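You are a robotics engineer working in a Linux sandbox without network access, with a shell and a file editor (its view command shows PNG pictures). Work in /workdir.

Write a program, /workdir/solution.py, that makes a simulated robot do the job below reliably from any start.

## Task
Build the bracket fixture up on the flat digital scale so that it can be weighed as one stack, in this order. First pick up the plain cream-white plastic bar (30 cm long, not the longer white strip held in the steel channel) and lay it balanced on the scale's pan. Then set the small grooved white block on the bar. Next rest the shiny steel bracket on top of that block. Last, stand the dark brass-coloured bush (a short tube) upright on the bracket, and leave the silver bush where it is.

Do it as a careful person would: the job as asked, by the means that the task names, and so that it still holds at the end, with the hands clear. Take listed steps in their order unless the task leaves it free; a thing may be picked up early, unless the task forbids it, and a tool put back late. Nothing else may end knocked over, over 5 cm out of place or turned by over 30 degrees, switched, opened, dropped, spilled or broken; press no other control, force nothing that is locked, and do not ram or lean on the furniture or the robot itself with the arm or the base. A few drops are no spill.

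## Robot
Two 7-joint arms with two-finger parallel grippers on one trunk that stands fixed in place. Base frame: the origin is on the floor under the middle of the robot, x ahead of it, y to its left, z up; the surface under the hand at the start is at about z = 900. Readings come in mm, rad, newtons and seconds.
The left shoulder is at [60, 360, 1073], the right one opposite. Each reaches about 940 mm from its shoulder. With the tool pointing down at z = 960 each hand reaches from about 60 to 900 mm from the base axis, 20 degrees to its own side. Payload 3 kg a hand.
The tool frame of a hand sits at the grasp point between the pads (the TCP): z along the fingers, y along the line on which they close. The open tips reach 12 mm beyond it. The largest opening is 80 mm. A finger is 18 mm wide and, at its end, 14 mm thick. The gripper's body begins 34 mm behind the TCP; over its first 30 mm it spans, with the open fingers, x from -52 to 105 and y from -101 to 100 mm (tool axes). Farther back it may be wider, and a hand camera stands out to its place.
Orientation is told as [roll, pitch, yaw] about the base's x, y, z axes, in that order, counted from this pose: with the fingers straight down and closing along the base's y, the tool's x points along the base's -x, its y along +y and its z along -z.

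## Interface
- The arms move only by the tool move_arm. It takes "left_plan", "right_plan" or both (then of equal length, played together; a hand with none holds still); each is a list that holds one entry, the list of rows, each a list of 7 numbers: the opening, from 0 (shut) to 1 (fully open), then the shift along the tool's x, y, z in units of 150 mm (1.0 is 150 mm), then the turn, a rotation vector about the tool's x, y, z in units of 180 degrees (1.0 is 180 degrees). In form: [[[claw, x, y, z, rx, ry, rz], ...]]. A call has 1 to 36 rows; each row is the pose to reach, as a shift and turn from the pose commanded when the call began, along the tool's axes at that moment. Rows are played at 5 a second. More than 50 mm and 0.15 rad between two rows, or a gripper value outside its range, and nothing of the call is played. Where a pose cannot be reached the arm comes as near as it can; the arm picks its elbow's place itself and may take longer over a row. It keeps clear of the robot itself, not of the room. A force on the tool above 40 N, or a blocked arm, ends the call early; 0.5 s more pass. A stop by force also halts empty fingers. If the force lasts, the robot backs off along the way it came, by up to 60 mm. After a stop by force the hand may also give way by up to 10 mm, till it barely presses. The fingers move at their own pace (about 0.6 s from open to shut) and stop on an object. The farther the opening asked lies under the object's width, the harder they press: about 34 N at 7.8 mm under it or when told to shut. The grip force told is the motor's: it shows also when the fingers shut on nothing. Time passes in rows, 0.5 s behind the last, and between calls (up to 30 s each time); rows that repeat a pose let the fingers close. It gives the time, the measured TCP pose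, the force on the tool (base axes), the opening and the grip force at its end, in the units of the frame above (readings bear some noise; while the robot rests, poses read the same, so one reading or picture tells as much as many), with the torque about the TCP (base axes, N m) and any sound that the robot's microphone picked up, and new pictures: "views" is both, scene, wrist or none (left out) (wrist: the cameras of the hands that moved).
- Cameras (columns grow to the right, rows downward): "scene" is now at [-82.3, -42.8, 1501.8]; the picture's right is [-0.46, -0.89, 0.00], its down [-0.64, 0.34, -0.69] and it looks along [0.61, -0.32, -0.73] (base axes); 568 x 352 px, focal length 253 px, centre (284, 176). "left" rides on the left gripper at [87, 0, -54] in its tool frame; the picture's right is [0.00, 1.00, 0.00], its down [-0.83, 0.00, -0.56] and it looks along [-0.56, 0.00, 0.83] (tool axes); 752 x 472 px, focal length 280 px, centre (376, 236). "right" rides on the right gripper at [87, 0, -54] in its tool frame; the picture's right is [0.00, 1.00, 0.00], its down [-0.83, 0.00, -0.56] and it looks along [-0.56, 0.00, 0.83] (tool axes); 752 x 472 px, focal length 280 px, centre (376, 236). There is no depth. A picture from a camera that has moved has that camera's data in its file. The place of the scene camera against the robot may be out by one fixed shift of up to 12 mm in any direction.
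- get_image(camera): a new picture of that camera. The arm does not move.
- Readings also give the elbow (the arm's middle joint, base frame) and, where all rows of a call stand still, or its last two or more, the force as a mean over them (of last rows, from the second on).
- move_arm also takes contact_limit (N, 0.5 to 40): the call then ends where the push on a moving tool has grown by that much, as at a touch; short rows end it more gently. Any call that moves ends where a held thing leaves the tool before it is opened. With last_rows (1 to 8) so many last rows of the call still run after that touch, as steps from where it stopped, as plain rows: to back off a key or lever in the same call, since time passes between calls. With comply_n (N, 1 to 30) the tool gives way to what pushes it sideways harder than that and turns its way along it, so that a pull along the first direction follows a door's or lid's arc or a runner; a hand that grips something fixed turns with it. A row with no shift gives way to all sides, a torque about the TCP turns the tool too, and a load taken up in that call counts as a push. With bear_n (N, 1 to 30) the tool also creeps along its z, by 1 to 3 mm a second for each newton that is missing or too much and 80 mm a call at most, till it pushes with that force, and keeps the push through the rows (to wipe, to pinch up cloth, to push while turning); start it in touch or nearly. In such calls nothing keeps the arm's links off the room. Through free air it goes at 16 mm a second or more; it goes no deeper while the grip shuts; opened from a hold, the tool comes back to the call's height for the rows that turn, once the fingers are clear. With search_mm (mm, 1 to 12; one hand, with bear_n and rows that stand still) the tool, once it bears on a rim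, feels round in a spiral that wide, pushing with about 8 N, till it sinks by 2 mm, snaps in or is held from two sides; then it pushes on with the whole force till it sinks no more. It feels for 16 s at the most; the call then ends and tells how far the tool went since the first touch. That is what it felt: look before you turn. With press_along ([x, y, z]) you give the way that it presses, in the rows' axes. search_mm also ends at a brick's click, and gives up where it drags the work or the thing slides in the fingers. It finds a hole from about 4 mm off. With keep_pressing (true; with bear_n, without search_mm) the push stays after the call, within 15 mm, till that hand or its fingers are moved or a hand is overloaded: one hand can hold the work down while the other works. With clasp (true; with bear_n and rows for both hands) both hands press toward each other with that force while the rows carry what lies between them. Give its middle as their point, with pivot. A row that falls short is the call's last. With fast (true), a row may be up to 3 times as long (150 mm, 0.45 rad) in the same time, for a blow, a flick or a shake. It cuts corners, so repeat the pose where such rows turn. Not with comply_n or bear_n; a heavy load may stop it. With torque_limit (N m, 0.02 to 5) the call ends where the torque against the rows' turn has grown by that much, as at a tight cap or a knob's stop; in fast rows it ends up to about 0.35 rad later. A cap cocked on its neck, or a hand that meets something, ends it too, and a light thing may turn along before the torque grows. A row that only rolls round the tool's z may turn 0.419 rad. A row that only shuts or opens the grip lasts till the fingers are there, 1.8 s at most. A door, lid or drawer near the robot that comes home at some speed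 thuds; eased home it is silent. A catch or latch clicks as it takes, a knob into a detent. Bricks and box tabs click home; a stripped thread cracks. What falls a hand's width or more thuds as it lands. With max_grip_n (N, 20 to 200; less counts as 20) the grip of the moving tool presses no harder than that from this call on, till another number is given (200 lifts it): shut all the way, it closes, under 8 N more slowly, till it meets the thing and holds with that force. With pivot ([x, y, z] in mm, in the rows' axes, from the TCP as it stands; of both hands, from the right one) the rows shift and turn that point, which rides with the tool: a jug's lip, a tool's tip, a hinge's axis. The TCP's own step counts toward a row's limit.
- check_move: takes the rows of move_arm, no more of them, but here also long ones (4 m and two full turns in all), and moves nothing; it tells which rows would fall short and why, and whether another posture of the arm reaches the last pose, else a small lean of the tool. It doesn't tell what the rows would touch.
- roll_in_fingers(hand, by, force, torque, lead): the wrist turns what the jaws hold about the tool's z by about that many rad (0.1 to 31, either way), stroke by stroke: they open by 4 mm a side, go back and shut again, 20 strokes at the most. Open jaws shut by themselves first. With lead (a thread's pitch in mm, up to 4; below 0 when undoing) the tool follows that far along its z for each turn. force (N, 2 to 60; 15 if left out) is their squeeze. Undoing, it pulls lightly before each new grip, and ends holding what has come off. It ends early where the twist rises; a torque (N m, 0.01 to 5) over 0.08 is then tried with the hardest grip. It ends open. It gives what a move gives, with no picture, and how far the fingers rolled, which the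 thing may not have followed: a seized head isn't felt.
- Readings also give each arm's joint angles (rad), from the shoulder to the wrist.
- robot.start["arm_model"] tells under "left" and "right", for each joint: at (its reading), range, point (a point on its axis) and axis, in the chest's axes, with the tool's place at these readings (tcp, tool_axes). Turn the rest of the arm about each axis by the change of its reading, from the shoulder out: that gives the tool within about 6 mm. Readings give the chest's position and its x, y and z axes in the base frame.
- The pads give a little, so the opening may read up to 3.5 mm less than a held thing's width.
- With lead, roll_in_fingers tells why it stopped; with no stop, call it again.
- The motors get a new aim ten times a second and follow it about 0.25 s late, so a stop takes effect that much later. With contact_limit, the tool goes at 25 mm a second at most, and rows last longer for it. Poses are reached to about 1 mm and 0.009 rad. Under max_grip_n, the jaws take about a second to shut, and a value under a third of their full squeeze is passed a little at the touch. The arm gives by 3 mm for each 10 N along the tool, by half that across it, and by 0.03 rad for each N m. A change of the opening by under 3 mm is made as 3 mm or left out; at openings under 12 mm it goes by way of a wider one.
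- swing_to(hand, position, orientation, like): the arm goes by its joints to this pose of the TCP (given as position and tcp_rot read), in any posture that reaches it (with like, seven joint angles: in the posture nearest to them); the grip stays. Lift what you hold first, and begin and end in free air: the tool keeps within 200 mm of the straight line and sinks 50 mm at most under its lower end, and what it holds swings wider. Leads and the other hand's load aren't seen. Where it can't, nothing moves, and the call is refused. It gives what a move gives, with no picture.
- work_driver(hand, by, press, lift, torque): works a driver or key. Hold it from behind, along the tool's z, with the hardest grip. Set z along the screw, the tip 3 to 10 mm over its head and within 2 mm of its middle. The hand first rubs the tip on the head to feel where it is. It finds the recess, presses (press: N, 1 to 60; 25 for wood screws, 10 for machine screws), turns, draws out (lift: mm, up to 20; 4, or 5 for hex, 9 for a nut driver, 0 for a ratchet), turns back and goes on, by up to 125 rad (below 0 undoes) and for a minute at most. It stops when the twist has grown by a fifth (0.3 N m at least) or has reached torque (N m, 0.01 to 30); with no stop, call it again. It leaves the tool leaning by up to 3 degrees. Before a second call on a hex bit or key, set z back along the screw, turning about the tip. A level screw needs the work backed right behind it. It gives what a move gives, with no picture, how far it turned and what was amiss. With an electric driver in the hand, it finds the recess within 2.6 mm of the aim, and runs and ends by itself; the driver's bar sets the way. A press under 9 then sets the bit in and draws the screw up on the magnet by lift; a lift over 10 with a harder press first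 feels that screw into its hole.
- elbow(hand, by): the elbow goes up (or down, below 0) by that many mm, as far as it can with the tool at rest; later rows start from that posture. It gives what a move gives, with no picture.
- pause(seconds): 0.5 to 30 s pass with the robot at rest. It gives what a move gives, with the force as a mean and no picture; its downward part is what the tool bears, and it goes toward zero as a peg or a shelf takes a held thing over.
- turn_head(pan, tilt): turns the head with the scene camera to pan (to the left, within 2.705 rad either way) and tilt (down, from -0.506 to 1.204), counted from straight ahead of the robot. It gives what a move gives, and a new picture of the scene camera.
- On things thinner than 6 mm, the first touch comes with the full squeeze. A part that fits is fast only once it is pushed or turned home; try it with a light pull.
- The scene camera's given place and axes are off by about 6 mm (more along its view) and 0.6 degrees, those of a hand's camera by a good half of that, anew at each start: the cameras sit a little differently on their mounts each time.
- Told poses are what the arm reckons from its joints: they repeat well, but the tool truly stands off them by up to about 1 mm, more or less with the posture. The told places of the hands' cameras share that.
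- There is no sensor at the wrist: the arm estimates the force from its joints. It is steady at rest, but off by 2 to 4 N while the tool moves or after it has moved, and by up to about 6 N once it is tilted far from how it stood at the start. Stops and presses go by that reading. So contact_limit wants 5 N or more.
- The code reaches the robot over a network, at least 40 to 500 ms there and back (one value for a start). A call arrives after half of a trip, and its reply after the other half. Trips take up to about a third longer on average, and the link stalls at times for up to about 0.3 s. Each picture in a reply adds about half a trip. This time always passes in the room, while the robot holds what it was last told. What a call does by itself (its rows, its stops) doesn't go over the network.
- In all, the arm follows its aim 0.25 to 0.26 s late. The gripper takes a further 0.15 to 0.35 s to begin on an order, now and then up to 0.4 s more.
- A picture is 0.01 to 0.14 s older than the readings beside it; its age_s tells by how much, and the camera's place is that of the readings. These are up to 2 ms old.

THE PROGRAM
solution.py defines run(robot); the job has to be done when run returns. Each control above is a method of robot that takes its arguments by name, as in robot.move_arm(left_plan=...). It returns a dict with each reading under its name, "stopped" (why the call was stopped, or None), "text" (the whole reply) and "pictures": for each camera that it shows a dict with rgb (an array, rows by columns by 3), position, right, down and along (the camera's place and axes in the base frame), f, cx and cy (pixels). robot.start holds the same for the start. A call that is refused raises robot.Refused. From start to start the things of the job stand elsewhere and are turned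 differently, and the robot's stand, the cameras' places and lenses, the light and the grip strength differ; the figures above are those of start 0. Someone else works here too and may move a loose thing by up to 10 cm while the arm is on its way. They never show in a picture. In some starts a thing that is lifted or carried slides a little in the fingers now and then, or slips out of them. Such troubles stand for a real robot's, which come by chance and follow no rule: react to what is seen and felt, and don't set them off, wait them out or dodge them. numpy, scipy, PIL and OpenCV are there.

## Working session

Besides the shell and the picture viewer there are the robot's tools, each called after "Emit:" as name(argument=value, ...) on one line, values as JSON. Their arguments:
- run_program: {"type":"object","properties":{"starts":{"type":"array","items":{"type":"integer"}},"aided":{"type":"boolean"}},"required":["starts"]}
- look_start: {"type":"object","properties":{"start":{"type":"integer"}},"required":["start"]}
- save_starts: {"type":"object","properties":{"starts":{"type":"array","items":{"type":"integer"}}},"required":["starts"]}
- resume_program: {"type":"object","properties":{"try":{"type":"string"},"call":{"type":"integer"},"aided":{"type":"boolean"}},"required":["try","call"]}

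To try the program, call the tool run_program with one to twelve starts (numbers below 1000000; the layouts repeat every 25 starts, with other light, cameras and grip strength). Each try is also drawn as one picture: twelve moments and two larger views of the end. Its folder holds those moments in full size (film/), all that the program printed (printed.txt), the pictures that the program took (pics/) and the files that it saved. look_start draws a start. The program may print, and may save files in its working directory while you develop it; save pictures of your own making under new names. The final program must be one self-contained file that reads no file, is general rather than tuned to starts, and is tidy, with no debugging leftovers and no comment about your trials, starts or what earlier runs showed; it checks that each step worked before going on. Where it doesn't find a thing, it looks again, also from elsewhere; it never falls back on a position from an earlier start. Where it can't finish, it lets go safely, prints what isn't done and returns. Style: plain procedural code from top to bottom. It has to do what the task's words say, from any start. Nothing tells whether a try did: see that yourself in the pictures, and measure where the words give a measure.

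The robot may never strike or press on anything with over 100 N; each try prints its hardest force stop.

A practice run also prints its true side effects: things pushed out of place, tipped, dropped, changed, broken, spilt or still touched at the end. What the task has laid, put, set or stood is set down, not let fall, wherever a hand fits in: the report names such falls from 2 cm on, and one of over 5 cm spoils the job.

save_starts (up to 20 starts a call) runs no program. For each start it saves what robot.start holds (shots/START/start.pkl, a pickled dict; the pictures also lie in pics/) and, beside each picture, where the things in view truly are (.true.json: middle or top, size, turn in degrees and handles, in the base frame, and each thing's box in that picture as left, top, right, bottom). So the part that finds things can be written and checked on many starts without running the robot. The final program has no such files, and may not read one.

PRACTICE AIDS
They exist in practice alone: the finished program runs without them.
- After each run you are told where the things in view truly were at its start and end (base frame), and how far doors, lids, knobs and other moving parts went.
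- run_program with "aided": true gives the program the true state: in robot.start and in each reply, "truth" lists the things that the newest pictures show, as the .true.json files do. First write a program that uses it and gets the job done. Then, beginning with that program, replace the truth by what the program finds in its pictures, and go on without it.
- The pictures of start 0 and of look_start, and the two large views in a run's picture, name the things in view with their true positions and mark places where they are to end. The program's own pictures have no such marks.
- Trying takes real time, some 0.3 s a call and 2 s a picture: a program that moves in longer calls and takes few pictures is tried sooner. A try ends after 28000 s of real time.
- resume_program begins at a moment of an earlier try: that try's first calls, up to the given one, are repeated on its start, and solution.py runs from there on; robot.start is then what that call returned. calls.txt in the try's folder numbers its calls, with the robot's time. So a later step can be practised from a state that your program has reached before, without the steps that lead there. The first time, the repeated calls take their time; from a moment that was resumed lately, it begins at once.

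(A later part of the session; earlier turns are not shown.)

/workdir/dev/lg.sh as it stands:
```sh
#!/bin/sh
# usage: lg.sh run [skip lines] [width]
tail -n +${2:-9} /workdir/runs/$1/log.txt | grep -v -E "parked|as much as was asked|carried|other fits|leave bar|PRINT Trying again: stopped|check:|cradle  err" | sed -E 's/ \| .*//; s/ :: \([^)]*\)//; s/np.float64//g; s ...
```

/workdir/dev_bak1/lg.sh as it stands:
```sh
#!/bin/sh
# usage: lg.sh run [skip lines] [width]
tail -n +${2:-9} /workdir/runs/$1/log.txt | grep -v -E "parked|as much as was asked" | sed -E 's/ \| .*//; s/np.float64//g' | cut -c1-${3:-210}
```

```bash
cd /workdir && dev/lg.sh 014_start15 2 160 | head -40; grep parked runs/014_start15/log.txt | cut -c1-150 | head -4
```

```text
13 find bar True (478,-100,918 y-16 t0) err [-0 -1 0. ] true y-16 t90 z[918, 940] 0.65/0.81
13 find bin True (469,-351,900 y0 t0) err [-1. -1 0] true y-90 t0 z[900, 1025] 0.59/0.76
13 find block True (623,-56,900 y-15 t0) err [ 4 0. -24. ] true y-16 t35 z[900, 973] 0.25/0.55
13 find bush True (789,100,900 y-0 t0) err [ 0. -1 0] true y-168 t0 z[900, 935] 0.60/-0.00
13 find silver bush True (690,-5,900 y-0 t0) err [ 0 -1 0] true y-90 t0 z[900, 935] 0.60/0.52
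13 find bracket True (732,-405,900 y-80 t0) err [-0 -2. 0. ] true y-80 t0 z[900, 934] 0.33/0.91
17 transfer block right cost 29 grip [34. 0. 15.] lean 0 skew 0 tool (656,-64,915 y-15 t0) goal (478,-100,940 y-16 t0) s 580 clear -4
18 transfer block right cost 29 grip [34. 0. 15.] lean 0 skew 0 tool (656,-64,915 y-15 t0) goal (478,-100,940 y-16 t0) s 580 clear -4
19 transfer block right cost 29 grip [34. 0. 15.] lean 0 skew 0 tool (656,-64,915 y-15 t0) goal (478,-100,940 y-16 t0) s 580 clear -4
22 Traceback (most recent call last):
 File "solution.py", line 1213, in run
 try: _run(_R(robot))
 ~~~~^^^^^^^^^^^
 File "solution.py", line 1134, in run
 stack_up(job, name)
 ~~~~~~~~^^^^^^^^^^^
 File "solution.py", line 1073, in stack_up
 pick_up(job, name, plan)
 ~~~~~~~^^^^^^^^^^^^^^^^^
 File "solution.py", line 996, in pick_up
 if confirm(job, name, [look(job, hand)]) > 15:
 ~~~~~~~^^^^^^^^^^^^^^^^^^^^^^^^^^^^^^
 File "solution.py", line 689, in confirm
 if not find(job, name, views, around(before, 130), [(before, form)] * (0.12 < tilt(before) < 1)):
 ~~~~~~~~~~~~~~~~~^~~~~~~~~~~~~~~~~~~~~~~~~~~~~
TypeError: can't multiply sequence by non-int of type 'numpy.bool'

22 end, real 84
[16 308s] parked [([-0.4, -0.8, -0.1, 2.4, -0.1, 1.5, -0.5], [-93.0, 299.0, 1355.0]), ([-0.4, -0.8, -0.1, 2.4, -0.1, 1.5, -0.5], [-92.0, -296.0, 1355.
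```

```bash
cd /workdir; wc -l dev/p1.py dev/p2.py dev/p3.py; cat dev/build.sh; cat dev/p1.py
```

```text
  348 dev/p1.py
  250 dev/p2.py
  543 dev/p3.py
 1141 total
#!/bin/sh
cd /workdir
if [ "$1" = final ]; then cat dev/p1.py dev/p2.py dev/p3.py > solution.py
elif [ "$1" = chaos ]; then cat dev/p1.py dev/p2.py dev/p3.py dev/harness.py dev/chaos.py | sed 's/for _ in range(24):/for _ in range(40):/' > solution.py
else cat dev/p1.py dev/p2.py dev/p3.py dev/harness.py > solution.py; fi
python3 -m py_compile solution.py; rm -rf __pycache__
"""Stack the bar, the grooved block, the bracket and the brass bush on the scale.

Lengths are in mm and angles in rad. A pose is a 4 x 4 matrix in the base frame.
A thing's own frame has its origin in the middle of its underside and x along its length.
"""
import cv2
import numpy as np
from scipy import ndimage
from scipy.spatial.transform import Rotation

HANDS = ("left", "right")
STACK = ("scale", "bar", "block", "bracket", "bush")
BENCH = 900.0
UP = np.array([0.0, 0.0, 1.0])
DOWN = np.diag([-1.0, 1.0, -1.0, 1.0])
RANDOM = np.random.default_rng(0)


class Trouble(Exception):
    """A step didn't work."""


# ---------------------------------------------------------------- geometry

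def frames(numbers):
    """Poses from rows of x, y, z, yaw, roll and pitch."""
    numbers = np.array(numbers, float)
    poses = np.tile(np.eye(4), (len(numbers), 1, 1))
    poses[:, :3, :3] = Rotation.from_euler("ZXY", numbers[:, 3:]).as_matrix()
    poses[:, :3, 3] = numbers[:, :3]
    return poses


def frame(position=(0, 0, 0), yaw=0.0, roll=0.0, pitch=0.0):
    return frames([[*position, yaw, roll, pitch]])[0]


def raised(pose, height):
    return frame((0, 0, height)) @ pose


def apply(pose, points):
    """Points (n, 3) moved by a pose or by a stack of poses."""
    return np.asarray(points, float) @ np.swapaxes(pose[..., :3, :3], -1, -2) + pose[..., None, :3, 3]


def inverse(pose):
    return np.linalg.inv(pose)


def wrap(angle):
    return (angle + np.pi) % (2 * np.pi) - np.pi


def heading(pose):
    return np.arctan2(-pose[..., 0, 1], pose[..., 1, 1])


def tilt(pose):
    return np.arccos(np.clip(pose[..., 2, 2], -1, 1))


def length(vectors):
    return np.linalg.norm(vectors, axis=-1)


def unit(vectors):
    return vectors / (length(vectors)[..., None] + 1e-9)


def ramp(values, low, high):
    return np.clip((values - low) / (high - low), 0, 1)


def beyond(values, limit):
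    return np.maximum(values - limit, 0)


def grid(xs, ys, zs):
    return np.stack(np.meshgrid(xs, ys, zs, indexing="ij"), -1).reshape(-1, 3).astype(float)


def rectangle(x0, x1, y0, y1, z):
    return [(x0, y0, z), (x1, y0, z), (x1, y1, z), (x0, y1, z), (x0, y0, z)]


def sides(half_x, half_y, corner, z):
    """The four straight sides of a rectangle with round corners."""
    a, b = half_x - corner, half_y - corner
    return [[(-a, s * half_y, z), (a, s * half_y, z)] for s in (-1, 1)] + \
           [[(s * half_x, -b, z), (s * half_x, b, z)] for s in (-1, 1)]


def circle(x, y, z, radius, count=20):
    turn = np.linspace(0, 2 * np.pi, count + 1)
    return np.stack([x + radius * np.cos(turn), y + radius * np.sin(turn), np.full(count + 1, z)], 1)


# ---------------------------------------------------------------- what the things look like

def shape(size, lines, spacing, cue=None, inside=(), outside=(), turn=np.pi, needs=(0.25, 0.3)):
    """A thing's box, points along its edges, and points where its cue should and shouldn't show.

    turn: how far it is worth turning either way in a search. needs: the least edge and cue scores of a find.
    """
    points, tangents = [], []
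    for line in lines:
        line = np.array(line, float)
        run = np.r_[0, np.cumsum(length(np.diff(line, axis=0)))]
        count = max(1, round(run[-1] / spacing))
        at = (np.arange(count) + 0.5) * run[-1] / count
        points.append(np.stack([np.interp(at, run, line[:, k]) for k in range(3)], 1))
        tangents.append(unit(np.diff(line, axis=0))[np.searchsorted(run, at) - 1])
    marks = np.array([*inside, *outside], float).reshape(-1, 3)
    weights = np.array([1 / len(inside) for _ in inside] + [-1 / len(outside) for _ in outside])
    return {"size": np.array(size, float), "corners": grid((-0.5, 0.5), (-0.5, 0.5), (0, 1)) * size,
            "points": np.vstack(points), "tangents": np.vstack(tangents),
            "cue": cue, "marks": marks, "weights": weights, "turn": turn, "needs": needs}


FINGER_EDGES = [[(10.5, 64.75, -29), (10.5, 64.78, -23.64), (9, 55.29, -6.61)],
                [(9, 53.9, -6.61), (9, 53.68, 8.78), (9, 40, 8.79)],
                [(9, 48.62, 8.38), (9, 48.73, -6.38)],
                [(9, 47.67, -6.53), (-9, 47.54, -6.69), (-10, 55.82, -21.72)]]
FINGERS = shape((18, 130, 46), [np.array(line) * (1, s, 1) for line in FINGER_EDGES for s in (-1, 1)], 2.5)

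BRACKET_EDGES = [
    [(-79, 23, 25), (-71, 27.5, 26), (-49, 27.5, 27), (-45, 25, 24), (-40, 27.7, 18), (-18, 27.7, 18),
     (-12, 25, 18), (-8, 28, 19), (0, 32.7, 30), (9, 32.7, 33.5), (19, 32.7, 30), (27, 32.7, 23),
     (30, 32.5, 21), (36, 27, 21), (47, 23.5, 20.5), (55, 25.5, 21), (60, 29.5, 23), (77, 29.7, 23)],
    [(-78, -23.5, 25), (-68, -26.5, 25.5), (-52, -26.5, 26), (-47, -24.5, 26), (-42, -26, 23),
     (-34, -21.5, 18), (-26, -18.5, 18.5), (-20, -19.5, 19), (-13, -18.5, 19), (-6, -22.5, 20),
     (1, -31, 27), (6, -29.5, 27), (12, -31.5, 27), (30, -31.5, 27), (35, -29.5, 27), (40, -31, 26)],
    [(40, -29, 2), (49, -12, 2), (83, 11, 2), (83, 25, 2)],
    [(-83.5, 19, 1), (-83.5, -16, 1), (-75, -22, 2), (-60, -24, 2), (-45, -22, 2), (-25, -15, 2),
     (-14, -15, 2), (0, -27, 2), (38, -28.5, 2)],
    circle(15, 0, 1.5, 5)]
BUSH_ARCH = [(14.5 * np.cos(a), 15 + 14.5 * np.sin(a)) for a in np.linspace(0, np.pi, 9)]

BUSH_TOP = [circle(0, 0, 34.5, 14.7), circle(0, 0, 34.5, 8.2)]
BUSH_MARKS = circle(0, 0, 35, 11.5, 12)[1:], circle(0, 0, 17, 30, 12)[1:]

SHAPES = {
    "bar": shape((300, 99, 22), sides(149, 48.5, 8, 21), 10, "white",
                 grid(np.linspace(-140, 140, 8), (-40, 0, 40), [22]),
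                 [*grid(np.linspace(-140, 140, 8), (-70, 70), [22]), *grid((-172, 172), (-35, 0, 35), [22])],
                 np.pi / 2),
    "bin": shape((240, 152, 125), [[(-75, s * 73, 125), (115, s * 73, 125)] for s in (-1, 1)]
                 + [[(x, -70, 125), (x, 70, 125)] for x in (108, 117)], 10, "red",
                 grid((-70, 60, 85, 105), (-60, 0, 60), [125]),
                 [*grid([140], (-50, 0, 50), [125]), *grid((-70, 60, 100), (-100, 100), [125])], np.pi / 3),
    "scale": shape((220, 170, 18), sides(110, 85, 18, 18) + 3 * [rectangle(-100, -74, -31, 31, 18)], 10, "white",
                   grid((-96, -78), (-26, -18, 18, 26), [18]),
                   [*grid((-105, -66), (-25, 0, 25), [18]), *grid([-87], (-40, 40, 65), [18])], np.pi / 3, (0.3, -1)),
    "block": shape((100, 60, 26), [rectangle(-49.7, 49.7, s * 12.3, s * 29.7, 25.5) for s in (-1, 1)], 5, "white",
                   grid((-42, -14, 14, 42), (-21, 21), [26]),
                   [*grid((-40, 0, 40), (-48, 48), [26]), *grid((-68, 68), (-20, 20), [26])], np.pi / 2),
    "bush": shape((30, 30, 35), BUSH_TOP, 3.5, "brass", *BUSH_MARKS, 0.0, (0.25, 0.18)),
    "silver bush": shape((30, 30, 35), BUSH_TOP, 3.5, "odd", *BUSH_MARKS, 0.0),
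    "bracket": shape((167, 66, 34), BRACKET_EDGES, 4, "busy",
                     [*BRACKET_EDGES[0], *BRACKET_EDGES[1]],
                     [*grid((-70, -25, 20, 65), (-60, 60), [10]), *grid((-110, 110), (-15, 15), [10])],
                     needs=(0.2, 0.15)),
}
LYING_BUSH = shape((35, 30, 30), [[(x, y, z) for y, z in BUSH_ARCH] for x in (-17.2, 17.2)]
                   + [[(-16, y, 15), (16, y, 15)] for y in (-15, 15)], 3.5, "brass",
                   [(x, y, z) for x in (-13, 0, 13) for y, z in BUSH_ARCH[2:7]],
                   circle(0, 0, 15, 32, 12)[1:], np.pi / 2)
PAN = frame((18, 0, 18))
TARE_KEY = (-86, -55, 18)
BUSH_SEAT = frame((10, 0, 2))


# ---------------------------------------------------------------- pictures

def slopes(grey):
    return [cv2.Sobel(grey, cv2.CV_32F, dx, 1 - dx, scale=1 / 8) for dx in (1, 0)]


def edge_field(grey):
    """Edge strength (0 to 1) times the cosine and sine of twice the edge normal's angle."""
    gx, gy = slopes(grey)
    gain = 1 / (gx * gx + gy * gy + 0.025 ** 2)
    return np.dstack([(gx * gx - gy * gy) * gain, 2 * gx * gy * gain])


def blur(image, width):
    return cv2.GaussianBlur(image, (0, 0), width)


def make_view(picture, tool, opening, lens):
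    """A hand camera's picture with its corrected pose, its edges, its cues and what the fingers leave free."""
    camera = np.eye(4)
    camera[:3] = np.column_stack([picture[key] for key in ("right", "down", "along", "position")])
    camera[:3, 3] += tool[:3, :3] @ lens["shift"]
    rgb = blur(picture["rgb"].astype(np.float32), 0.7) / lens["bench"].astype(np.float32)
    light = rgb.mean(2)
    grey = np.sqrt(light)
    tint = blur(rgb, 1.0) / (light[..., None] + 0.15)
    red, green, blue = np.moveaxis(tint, 2, 0)
    busy = ramp(blur(np.hypot(*slopes(grey)), 2.5), 0.015, 0.035)
    view = {"camera": camera, "tool": tool, "f": picture["f"], "centre": np.array([picture["cx"], picture["cy"]]) - 0.5,
            "rgb": rgb, "grey": grey, "busy": busy, "free": np.ones(grey.shape, np.float32),
            "edges": [blur(edge_field(grey), width) * gain for width, gain in ((3.5, 2.0), (1.2, 1.0))],
            "white": ramp(light, 1.35, 1.8) * ramp(np.abs(red - blue), 0.5, 0.3),
            "red": ramp(red - green, 0.3, 0.6) * ramp(green - blue, 0.4, 0.2),
            "brass": ramp(red - blue, 0.13, 0.27) * ramp(np.abs(red - green - 0.16), 0.18, 0.12),
            "odd": np.maximum.reduce([busy, ramp(np.abs(np.log(light + 0.001)), 0.45, 0.65),
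                                      ramp(np.ptp(tint, axis=2), 0.15, 0.25)])}
    view["free"][-14:] = 0
    y = opening / 2
    for side in (-1, 1):
        for part in (grid((-10, 10), (y - 3, y + 15), (-8, 10)),
                     np.vstack([grid((-10, 10), (y + 6, y + 16), [-6]), grid((-11, 12), (y + 4, y + 27), (-22, -36))])):
            view = hide(view, apply(tool, part * (1, side, 1)))
    return view


def project(view, points):
    local = (points - view["camera"][:3, 3]) @ view["camera"][:3, :3]
    pixels = view["centre"] + view["f"] * local[..., :2] / np.maximum(local[..., 2:], 1.0)
    return np.clip(pixels, -5000, 5000).astype(np.float32)


def hide(view, corners):
    """The view without what lies behind the hull of some corners."""
    hull = cv2.convexHull(np.round(project(view, corners)).astype(np.int32))
    return {**view, "free": cv2.fillConvexPoly(view["free"].copy(), hull, 0)}


def sample(image, pixels):
    return cv2.remap(image, pixels, None, cv2.INTER_LINEAR, borderMode=cv2.BORDER_CONSTANT)


def match(views, form, poses, sharp=True):
    """How well a shape shows at each of some poses: by its edges, and by its cue."""
    points, ahead, marks = (apply(poses, p) for p in (form["points"], form["points"] + form["tangents"], form["marks"]))
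    edge, edge_seen = np.zeros(len(poses)), np.zeros(points.shape[:2])
    cue, cue_seen = np.zeros((2, len(poses), 2))
    within_and_without = beyond(np.outer(form["weights"], (1, -1)), 0)
    for view in views:
        pixels = project(view, points)
        free = sample(view["free"], pixels)
        if not free.any():
            continue
        dx, dy = np.moveaxis(unit(project(view, ahead) - pixels), 2, 0)
        field = sample(view["edges"][sharp], pixels)
        edge += np.mean(free * (field[..., 0] * (dy * dy - dx * dx) - field[..., 1] * 2 * dx * dy), 1)
        edge_seen += free
        if form["cue"]:
            pixels = project(view, marks)
            free = sample(view["free"], pixels)
            cue += (free * sample(view[form["cue"]], pixels)) @ within_and_without
            cue_seen += free @ within_and_without
    covered = ramp(np.minimum(edge_seen, 1).mean(1), 0.15, 0.45)
    return covered * edge / (edge_seen.mean(1) + 0.3), (cue / (cue_seen + 0.3)) @ (1, -1)


def refine(views, form, guess, spread, axes=np.eye(3), trust=0.0):
    """The best pose near a guess, with its scores.

    spread: how far it may be shifted along and turned about the axes. trust: what each mm off the guess costs.
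    """
    pose, pivot = guess, np.array([0, 0, form["size"][2] / 2])
    for step, scale in enumerate(np.geomspace(1, 0.02, 16)):
        change = RANDOM.normal(size=(160, 6)) * spread * scale
        change[0] = 0
        poses = np.tile(pose, (len(change), 1, 1))
        poses[:, :3, :3] = Rotation.from_rotvec(change[:, 3:] @ axes.T).as_matrix() @ pose[:3, :3]
        poses[:, :3, 3] += change[:, :3] @ axes.T + pose[:3, :3] @ pivot - poses[:, :3, :3] @ pivot
        edge, cue = match(views, form, poses, sharp=step >= 4)
        away = length(apply(poses - guess, form["corners"])).mean(1)
        best = np.argmax(edge + (0 if trust else 0.4) * cue - trust * away)
        pose = poses[best]
    return pose, edge[best], cue[best]


def from_above(views, key, xs, ys, z):
    """Each view's layer `key` laid on the level plane at z, and where the view covers that plane."""
    plane = grid(xs, ys, [z]).reshape(len(xs), len(ys), 3)
    for view in views:
        pixels = project(view, plane)
        yield sample(view[key], pixels), cv2.erode(sample(view["free"], pixels), np.ones((3, 3)))


def search(views, form, area, level, count=3):
    """The likeliest places of a shape that stands at height `level` within area (x0, x1, y0, y1)."""
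    cell = 3.0 if form["size"][0] > 50 else 2.0
    everything = np.vstack([form["points"], form["marks"]])
    reach = int(length(everything[:, :2]).max() / cell) + 2
    xs, ys = (np.arange(low - reach * cell, high + reach * cell, cell) for low, high in (area[:2], area[2:]))
    heights = np.round(everything[:, 2] / 7)
    layers = {}
    for key in np.unique(heights):
        z = level + everything[heights == key, 2].mean()
        total, seen = np.zeros((len(xs), len(ys), 3), np.float32), 0.5
        for grey, free in from_above(views, "grey", xs, ys, z):
            total[..., :2] += edge_field(grey * 0.7) * free[..., None]
            seen = seen + free
        if form["cue"]:
            total[..., 2] = sum(cue * free for cue, free in from_above(views, form["cue"], xs, ys, z))
        layers[key] = blur(total / seen[..., None], 0.8)
    yaws = np.linspace(-form["turn"], form["turn"], max(1, int(form["turn"] * reach / 1.1)), endpoint=False)
    scores = []
    for yaw in yaws:
        turn = frame(yaw=yaw)
        dx, dy = unit(apply(turn, form["tangents"])[:, :2]).T
        weights = np.zeros((len(everything), 3))
        weights[:len(dx), :2] = np.stack([dx * dx - dy * dy, -2 * dx * dy], 1) / len(dx)
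        weights[len(dx):, 2] = 0.4 * form["weights"]
        cells = np.round(apply(turn, everything)[:, :2] / cell).astype(int) + reach
        score = 0
        for key, layer in layers.items():
            stamp = np.zeros((2 * reach + 1, 2 * reach + 1, 3), np.float32)
            np.add.at(stamp, tuple(cells[heights == key].T), weights[heights == key])
            score = score + cv2.matchTemplate(layer, stamp, cv2.TM_CCORR)
        scores.append(score)
    scores = np.array(scores)
    peaks = np.argwhere(scores == ndimage.maximum_filter(scores, (max(1, len(yaws) // 4), 11, 11), mode="wrap"))
    peaks = peaks[np.argsort(-scores[tuple(peaks.T)])[:count]]
    return [frame((xs[i + reach], ys[j + reach], level), yaws[k]) for k, i, j in peaks]


def leaning_fit(views, form, guess):
    """The best pose near a level guess for a thing that may lean any way, with its scores."""
    middle = frame((0, 0, form["size"][2] / 2))
    changes = RANDOM.uniform(-1, 1, (1500, 6)) * (14, 14, 20, 0.2, 1.1, 0.7)
    poses = guess @ middle @ frames(changes) @ inverse(middle)
    poses = poses[apply(poses, form["points"])[..., 2].min(1) > BENCH - 5]
    edge, cue = match(views, form, poses, sharp=False)
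    fits = [refine(views, form, pose, (4, 4, 4, 0.1, 0.1, 0.1)) for pose in poses[np.argsort(-edge - 0.4 * cue)[:4]]]
    return max(fits, key=lambda fit: fit[1] + 0.4 * fit[2])


def calibrate(shots):
    """A hand camera's bench colour, and its shift on its mount, from where its open fingers show."""
    lens = {"shift": np.zeros(3), "bench": np.full(3, 90.0)}
    views = [make_view(picture, tool, 80, lens) for picture, tool in shots]
    colours = np.vstack([colour[free > 0.5] for colour, free in
                         from_above(views, "rgb", np.arange(400, 850, 10), np.arange(-300, 600, 10), BENCH)])
    lens["bench"] = lens["bench"] * np.median(colours, 0)
    for view in views:
        view["camera"] = inverse(view["tool"]) @ view["camera"]
        view["free"][:] = 1
    guesses = frames(np.pad(grid(*[np.arange(-13.5, 14, 1.5)] * 3), ((0, 0), (0, 3))))
    guess = guesses[np.argmax(match(views, FINGERS, guesses, sharp=False)[0])]
    lens["shift"] = -refine(views, FINGERS, guess, [1.5, 1.5, 1.5, 0, 0, 0])[0][:3, 3]
    return lens
```

```bash
cd /workdir; cat dev/p2.py
```

```text
# ---------------------------------------------------------------- the room

MAP_X, MAP_Y = np.arange(150, 1150, 5.0), np.arange(-800, 900, 5.0)
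WHOLE_BENCH = (250, 1000, -560, 650)


def corners(job, name):
    return apply(job["things"][name], job["forms"][name]["corners"])


def hide_things(job, views, names):
    for name in names:
        if name in job["things"]:
            views = [hide(view, corners(job, name)) for view in views]
    return views


def beside_thing(job, name, points):
    """How far points lie outside a thing's outline, seen from above (below 0: inside)."""
    level = frame(yaw=-heading(job["things"][name]))
    box, local = apply(level, corners(job, name))[:, :2], apply(level, points)[..., :2]
    outside = np.maximum(box.min(0) - local, local - box.max(0))
    return length(beyond(outside, 0)) + np.minimum(outside.max(-1), 0)


def map_clutter(job, views):
    """Heights of and distances to whatever else stands on the bench. Long things are taken to be tall."""
    layers = list(from_above(views, "odd", MAP_X, MAP_Y, BENCH + 5))
    seen = sum(free for _, free in layers)
    odd = sum(layer * free for layer, free in layers) / (seen + 0.001)
    patches = ndimage.label((odd < 0.2) & (seen > 0.5))[0]
    bare = patches == 1 + np.argmax(np.bincount(patches.ravel())[1:])
    outline = cv2.boxPoints(cv2.minAreaRect(cv2.findNonZero(bare.astype(np.uint8))))
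    bench = cv2.fillConvexPoly(np.zeros(odd.shape, np.uint8), outline.astype(np.int32), 1)
    taken = ndimage.binary_erosion(bench, iterations=5) & (odd > 0.65)
    for name in job["things"]:
        taken &= beside_thing(job, name, grid(MAP_X, MAP_Y, [0])).reshape(odd.shape) > 16
    blobs = ndimage.label(ndimage.binary_fill_holes(taken))[0]
    spans = [0] + [5 * max(blobs[box].shape) for box in ndimage.find_objects(blobs)]
    tall = np.array(spans)[blobs] > 260
    solid = ndimage.binary_erosion(blobs, iterations=2)
    return [(BENCH + height, 5 * ndimage.distance_transform_edt(~part) - 5)
            for height, part in ((45, solid & ~tall), (130, solid & tall)) if part.any()]


def surroundings(job, points, skip=(), floor=BENCH):
    """For each obstacle that rises over the floor: how far the points are beside it, and above its top."""
    cells = [(points[..., 0] - MAP_X[0]) / 5, (points[..., 1] - MAP_Y[0]) / 5]
    found = [(ndimage.map_coordinates(distance, cells, order=1, mode="nearest"), points[..., 2] - top)
             for top, distance in job["clutter"] if top > floor + 3]
    for name in job["things"]:
        top = corners(job, name)[:, 2].max()
        if name not in skip and top > floor + 3:
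            found.append((beside_thing(job, name, points), points[..., 2] - top))
    return np.swapaxes(np.reshape(found, (len(found), 2, *points.shape[:-1])), 0, 1)


def clearance(job, points, skip=(), floor=BENCH):
    """The least gap between each set of points and an obstacle (below 0: inside one). Heights are surer and count double."""
    beside, above = surroundings(job, points, skip, floor)
    gaps = np.hypot(beyond(beside, 0), 2 * beyond(above, 0)) + np.minimum(np.maximum(beside, above), 0)
    return gaps.min(axis=(0, -1), initial=200)


def tightness(gap):
    return (beyond(-gap, -22) / 7) ** 2 + 12 * ramp(gap, 5, 0)


# ---------------------------------------------------------------- the arms

SIDE = {"left": 1, "right": -1}
SHOULDER = {hand: np.array([60, 360 * SIDE[hand], 1073.0]) for hand in HANDS}
UPPER_ARM, FOREARM = 326.6, 392.8
EASY_POSTURE = [-0.5, -0.8, 0.0, 2.4, 0.0, 1.6, -0.5]
PALM_BOXES = np.array([[(-22, -101, -105), (22, 101, -34)], [(46, -16, -74), (106, 16, -35)],
                       [(-52, -16, -88), (-22, 16, -42)]])
PALM = np.vstack([*(grid(*(np.linspace(a, b, int((b - a) / 22) + 2) for a, b in box.T[:2]), box[:, 2]) for box in PALM_BOXES),
                  circle(0, 0, -110, 46, 8), circle(0, 0, -180, 46, 8), circle(0, 0, -250, 46, 8)])


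def hand_points(opening):
    y = opening / 2
    finger = np.vstack([grid((-9, 9), (y, y + 14), (12, -6)), grid((-11, 11), [y + 25], [-23])])
    return np.vstack([finger, finger * (1, -1, 1), PALM])


def arm_state(hand, tools):
    """For tool poses: the wrist's distance from the shoulder, its twist, and points under the forearm."""
    axis = tools[..., :3, 2]
    flange, elbow = tools[..., :3, 3] - 207 * axis, SHOULDER[hand]
    for _ in range(2):
        out = unit(np.cross(axis, np.cross(flange - elbow, axis)))
        wrist = flange - 88 * out
        stretch, along = length(wrist - SHOULDER[hand]), unit(wrist - SHOULDER[hand])
        to_elbow = (UPPER_ARM ** 2 - FOREARM ** 2 + stretch ** 2) / (2 * stretch)
        bend = 0.6 * np.sqrt(beyond(UPPER_ARM ** 2, to_elbow ** 2))
        elbow = SHOULDER[hand] + along * to_elbow[..., None] + unit(UP - along * along[..., 2:]) * bend[..., None]
    forearm = np.stack([wrist + share * (elbow - wrist) - 62 * UP for share in np.linspace(0, 1, 7)], -2)
    twist = SIDE[hand] * np.pi / 4 - np.arctan2(np.sum(out * tools[..., :3, 1], -1), -np.sum(out * tools[..., :3, 0], -1))
    return stretch, wrap(twist), forearm


def strain(hand, tools):
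    """A cost that grows as tool poses come near the ends of the arm's reach and of the wrist's twist."""
    stretch, twist, _ = arm_state(hand, tools)
    return ((beyond(stretch, 640) / 28) ** 2 + beyond(stretch, 712) * 4 + (beyond(-stretch, -300) / 25) ** 2
            + (beyond(np.abs(twist), 2.45) / 0.13) ** 2)


def outline(hand, tools, body):
    return np.concatenate([apply(tools, body), arm_state(hand, tools)[2]], -2)


def pose_cost(job, hand, tools, opening, skip=(), floor=BENCH):
    points = outline(hand, tools, hand_points(opening))
    return (tightness(clearance(job, points, skip, floor)) + strain(hand, tools)
            + 10 * beyond(floor + 1, points[..., 2].min(-1)))


def pose_numbers(hand, tool):
    """A tool pose as x, y, z, yaw, roll and pitch, with the yaw counted the way the wrist can turn."""
    yaw, roll, pitch = Rotation.from_matrix((tool @ DOWN)[:3, :3]).as_euler("ZXY")
    out = tool[:3, 3] - 207 * tool[:3, 2] - SHOULDER[hand]
    about = np.arctan2(out[1], out[0]) - SIDE[hand] * np.pi / 4 + arm_state(hand, tool)[1]
    return np.r_[tool[:3, 3], about + wrap(yaw - about), roll, pitch]


def subdivide(knots, step):
    """Rows of pose numbers through some knots, at most a step apart."""
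    rows = [knots[0]]
    for a, b in zip(knots, knots[1:]):
        count = int(np.ceil(max(length(b[:3] - a[:3]) / step, np.abs(b[3:] - a[3:]).sum() / 0.13) - 0.001))
        rows.extend(np.linspace(a, b, count + 1)[1:])
    return np.array(rows)


def line(hand, tools, step):
    return frames(subdivide([pose_numbers(hand, tool) for tool in tools], step)) @ DOWN


def route(job, hand, start, end, body, margin, skip=(), step=40):
    """A short, low path on which the points of `body` pass over every obstacle by a margin."""
    first, last = pose_numbers(hand, start), pose_numbers(hand, end)
    across = np.cross(unit(last[:3] - first[:3]), UP)
    options = []
    for share, aside in [(0.5, 0)] + [(s, a) for s in (0.25, 0.5, 0.75) for a in (-180, -90, 90, 180)]:
        via = first + share * (last - first) + np.r_[aside * across, 0, 0, 0]
        rows = subdivide([first, via, last], 20)
        rows[:, 2] = min(first[2], last[2])
        beside, above = surroundings(job, outline(hand, frames(rows) @ DOWN, body), skip)
        lift = np.where(beside < margin, margin - above, 0).max(axis=(0, -1), initial=0)
        lift[[0, -1]] = np.maximum(lift[[0, -1]], [first[2] - rows[0, 2], last[2] - rows[0, 2]])
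        lift = ndimage.maximum_filter1d(lift, 3)
        apart = np.abs(np.subtract.outer(np.arange(len(rows)), np.arange(len(rows))))
        rows[:, 2] += np.max(lift - 15 * apart, 1)
        cost = (length(np.diff(rows[:, :3], axis=0)).sum() + 0.5 * np.sum(rows[:, 2] - rows[:, 2].min())
                + 30 * strain(hand, frames(rows) @ DOWN).max())
        options.append((cost, rows))
    rows = min(options, key=lambda option: option[0])[1]
    return frames(subdivide([first, *rows[:-1:max(1, step // 20)], rows[-1], last], step)) @ DOWN


# ---------------------------------------------------------------- moving and looking

def tool_of(job, hand):
    tool = np.eye(4)
    tool[:3, :3] = Rotation.from_euler("xyz", job["reply"][hand + "_tcp_rot"]).as_matrix()
    tool[:3, 3] = job["reply"][hand + "_position"]
    return tool @ DOWN


def plans_for(job, paths):
    """The robot's rows for paths that each begin with the pose that the hand stands at."""
    plans = {}
    for hand, path in paths.items():
        steps = inverse(path[0]) @ np.array(path[1:])
        plans[hand + "_plan"] = [np.column_stack([
            np.full(len(steps), job["opening"][hand] / 80), steps[:, :3, 3] / 150,
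            Rotation.from_matrix(steps[:, :3, :3]).as_rotvec() / np.pi]).tolist()]
    return plans


def reachable(job, paths):
    count = max(len(path) for path in paths.values())
    samples = {hand: np.array(path)[np.linspace(0, len(path) - 1, min(count, 36)).round().astype(int)]
               for hand, path in paths.items()}
    return "fall short" not in job["robot"].check_move(**plans_for(job, samples))["text"]


def play(job, paths, **options):
    """Moves the hands along their paths. Returns True if a touch that was asked for stopped them."""
    count = max(len(path) for path in paths.values()) + 1
    paths = {hand: [*path, *[path[-1]] * (count - len(path))] for hand, path in paths.items()}
    for at in range(0, count - 1, 22):
        part = {hand: path[at:at + 23] for hand, path in paths.items()}
        job["reply"] = job["robot"].move_arm(**plans_for(job, part), views="none", **options)
        stopped = job["reply"]["stopped"]
        if stopped and "as much as was asked" in stopped:
            return True
        if stopped:
            raise Trouble(stopped)
        if any(length(tool_of(job, hand)[:3, 3] - path[-1][:3, 3]) > 10 for hand, path in part.items()):
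            raise Trouble("a hand fell short of its aim")
    return False


def move(job, hand, *tools, step=25, **options):
    return play(job, {hand: line(hand, [tool_of(job, hand), *tools], step)}, **options)


def free_path(job, hand, tool):
    return route(job, hand, tool_of(job, hand), tool, hand_points(job["opening"][hand]), 45)


def backed_off(tool, distance):
    return tool @ frame((0, 0, -distance))


def set_opening(job, hands, opening):
    job["opening"].update(dict.fromkeys(hands, opening))
    play(job, {hand: [tool_of(job, hand)] * 3 for hand in hands})


def park(job):
    """Takes the hands aside, and sets right an elbow that has wandered."""
    rests = {hand: frame((330, 520 * SIDE[hand], 1200)) for hand in HANDS}
    paths = {hand: free_path(job, hand, rest @ DOWN) for hand, rest in rests.items()
             if length(tool_of(job, hand)[:3, 3] - rest[:3, 3]) > 20}
    if paths:
        play(job, paths)
    for hand, rest in rests.items():
        if abs(job["reply"][hand + "_joint angles"][2]) > 0.25:
            job["reply"] = job["robot"].swing_to(hand=hand, position=rest[:3, 3].tolist(), orientation=[0, 0, 0],
                                                 like=EASY_POSTURE)


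def snap(job, hand):
    """A picture of a hand's camera at rest, with the tool's pose."""
    return job["robot"].get_image(camera=hand)["pictures"][hand], tool_of(job, hand)


def look(job, hand):
    return make_view(*snap(job, hand), job["reply"][hand + "_grip_width"], job["lens"][hand])


def camera_at(position, outward):
    """The tool pose that puts its camera at a position, tipped outward from straight down."""
    return frame(position, pitch=np.radians(34 - outward)) @ DOWN @ frame((-87, 0, 54))
```

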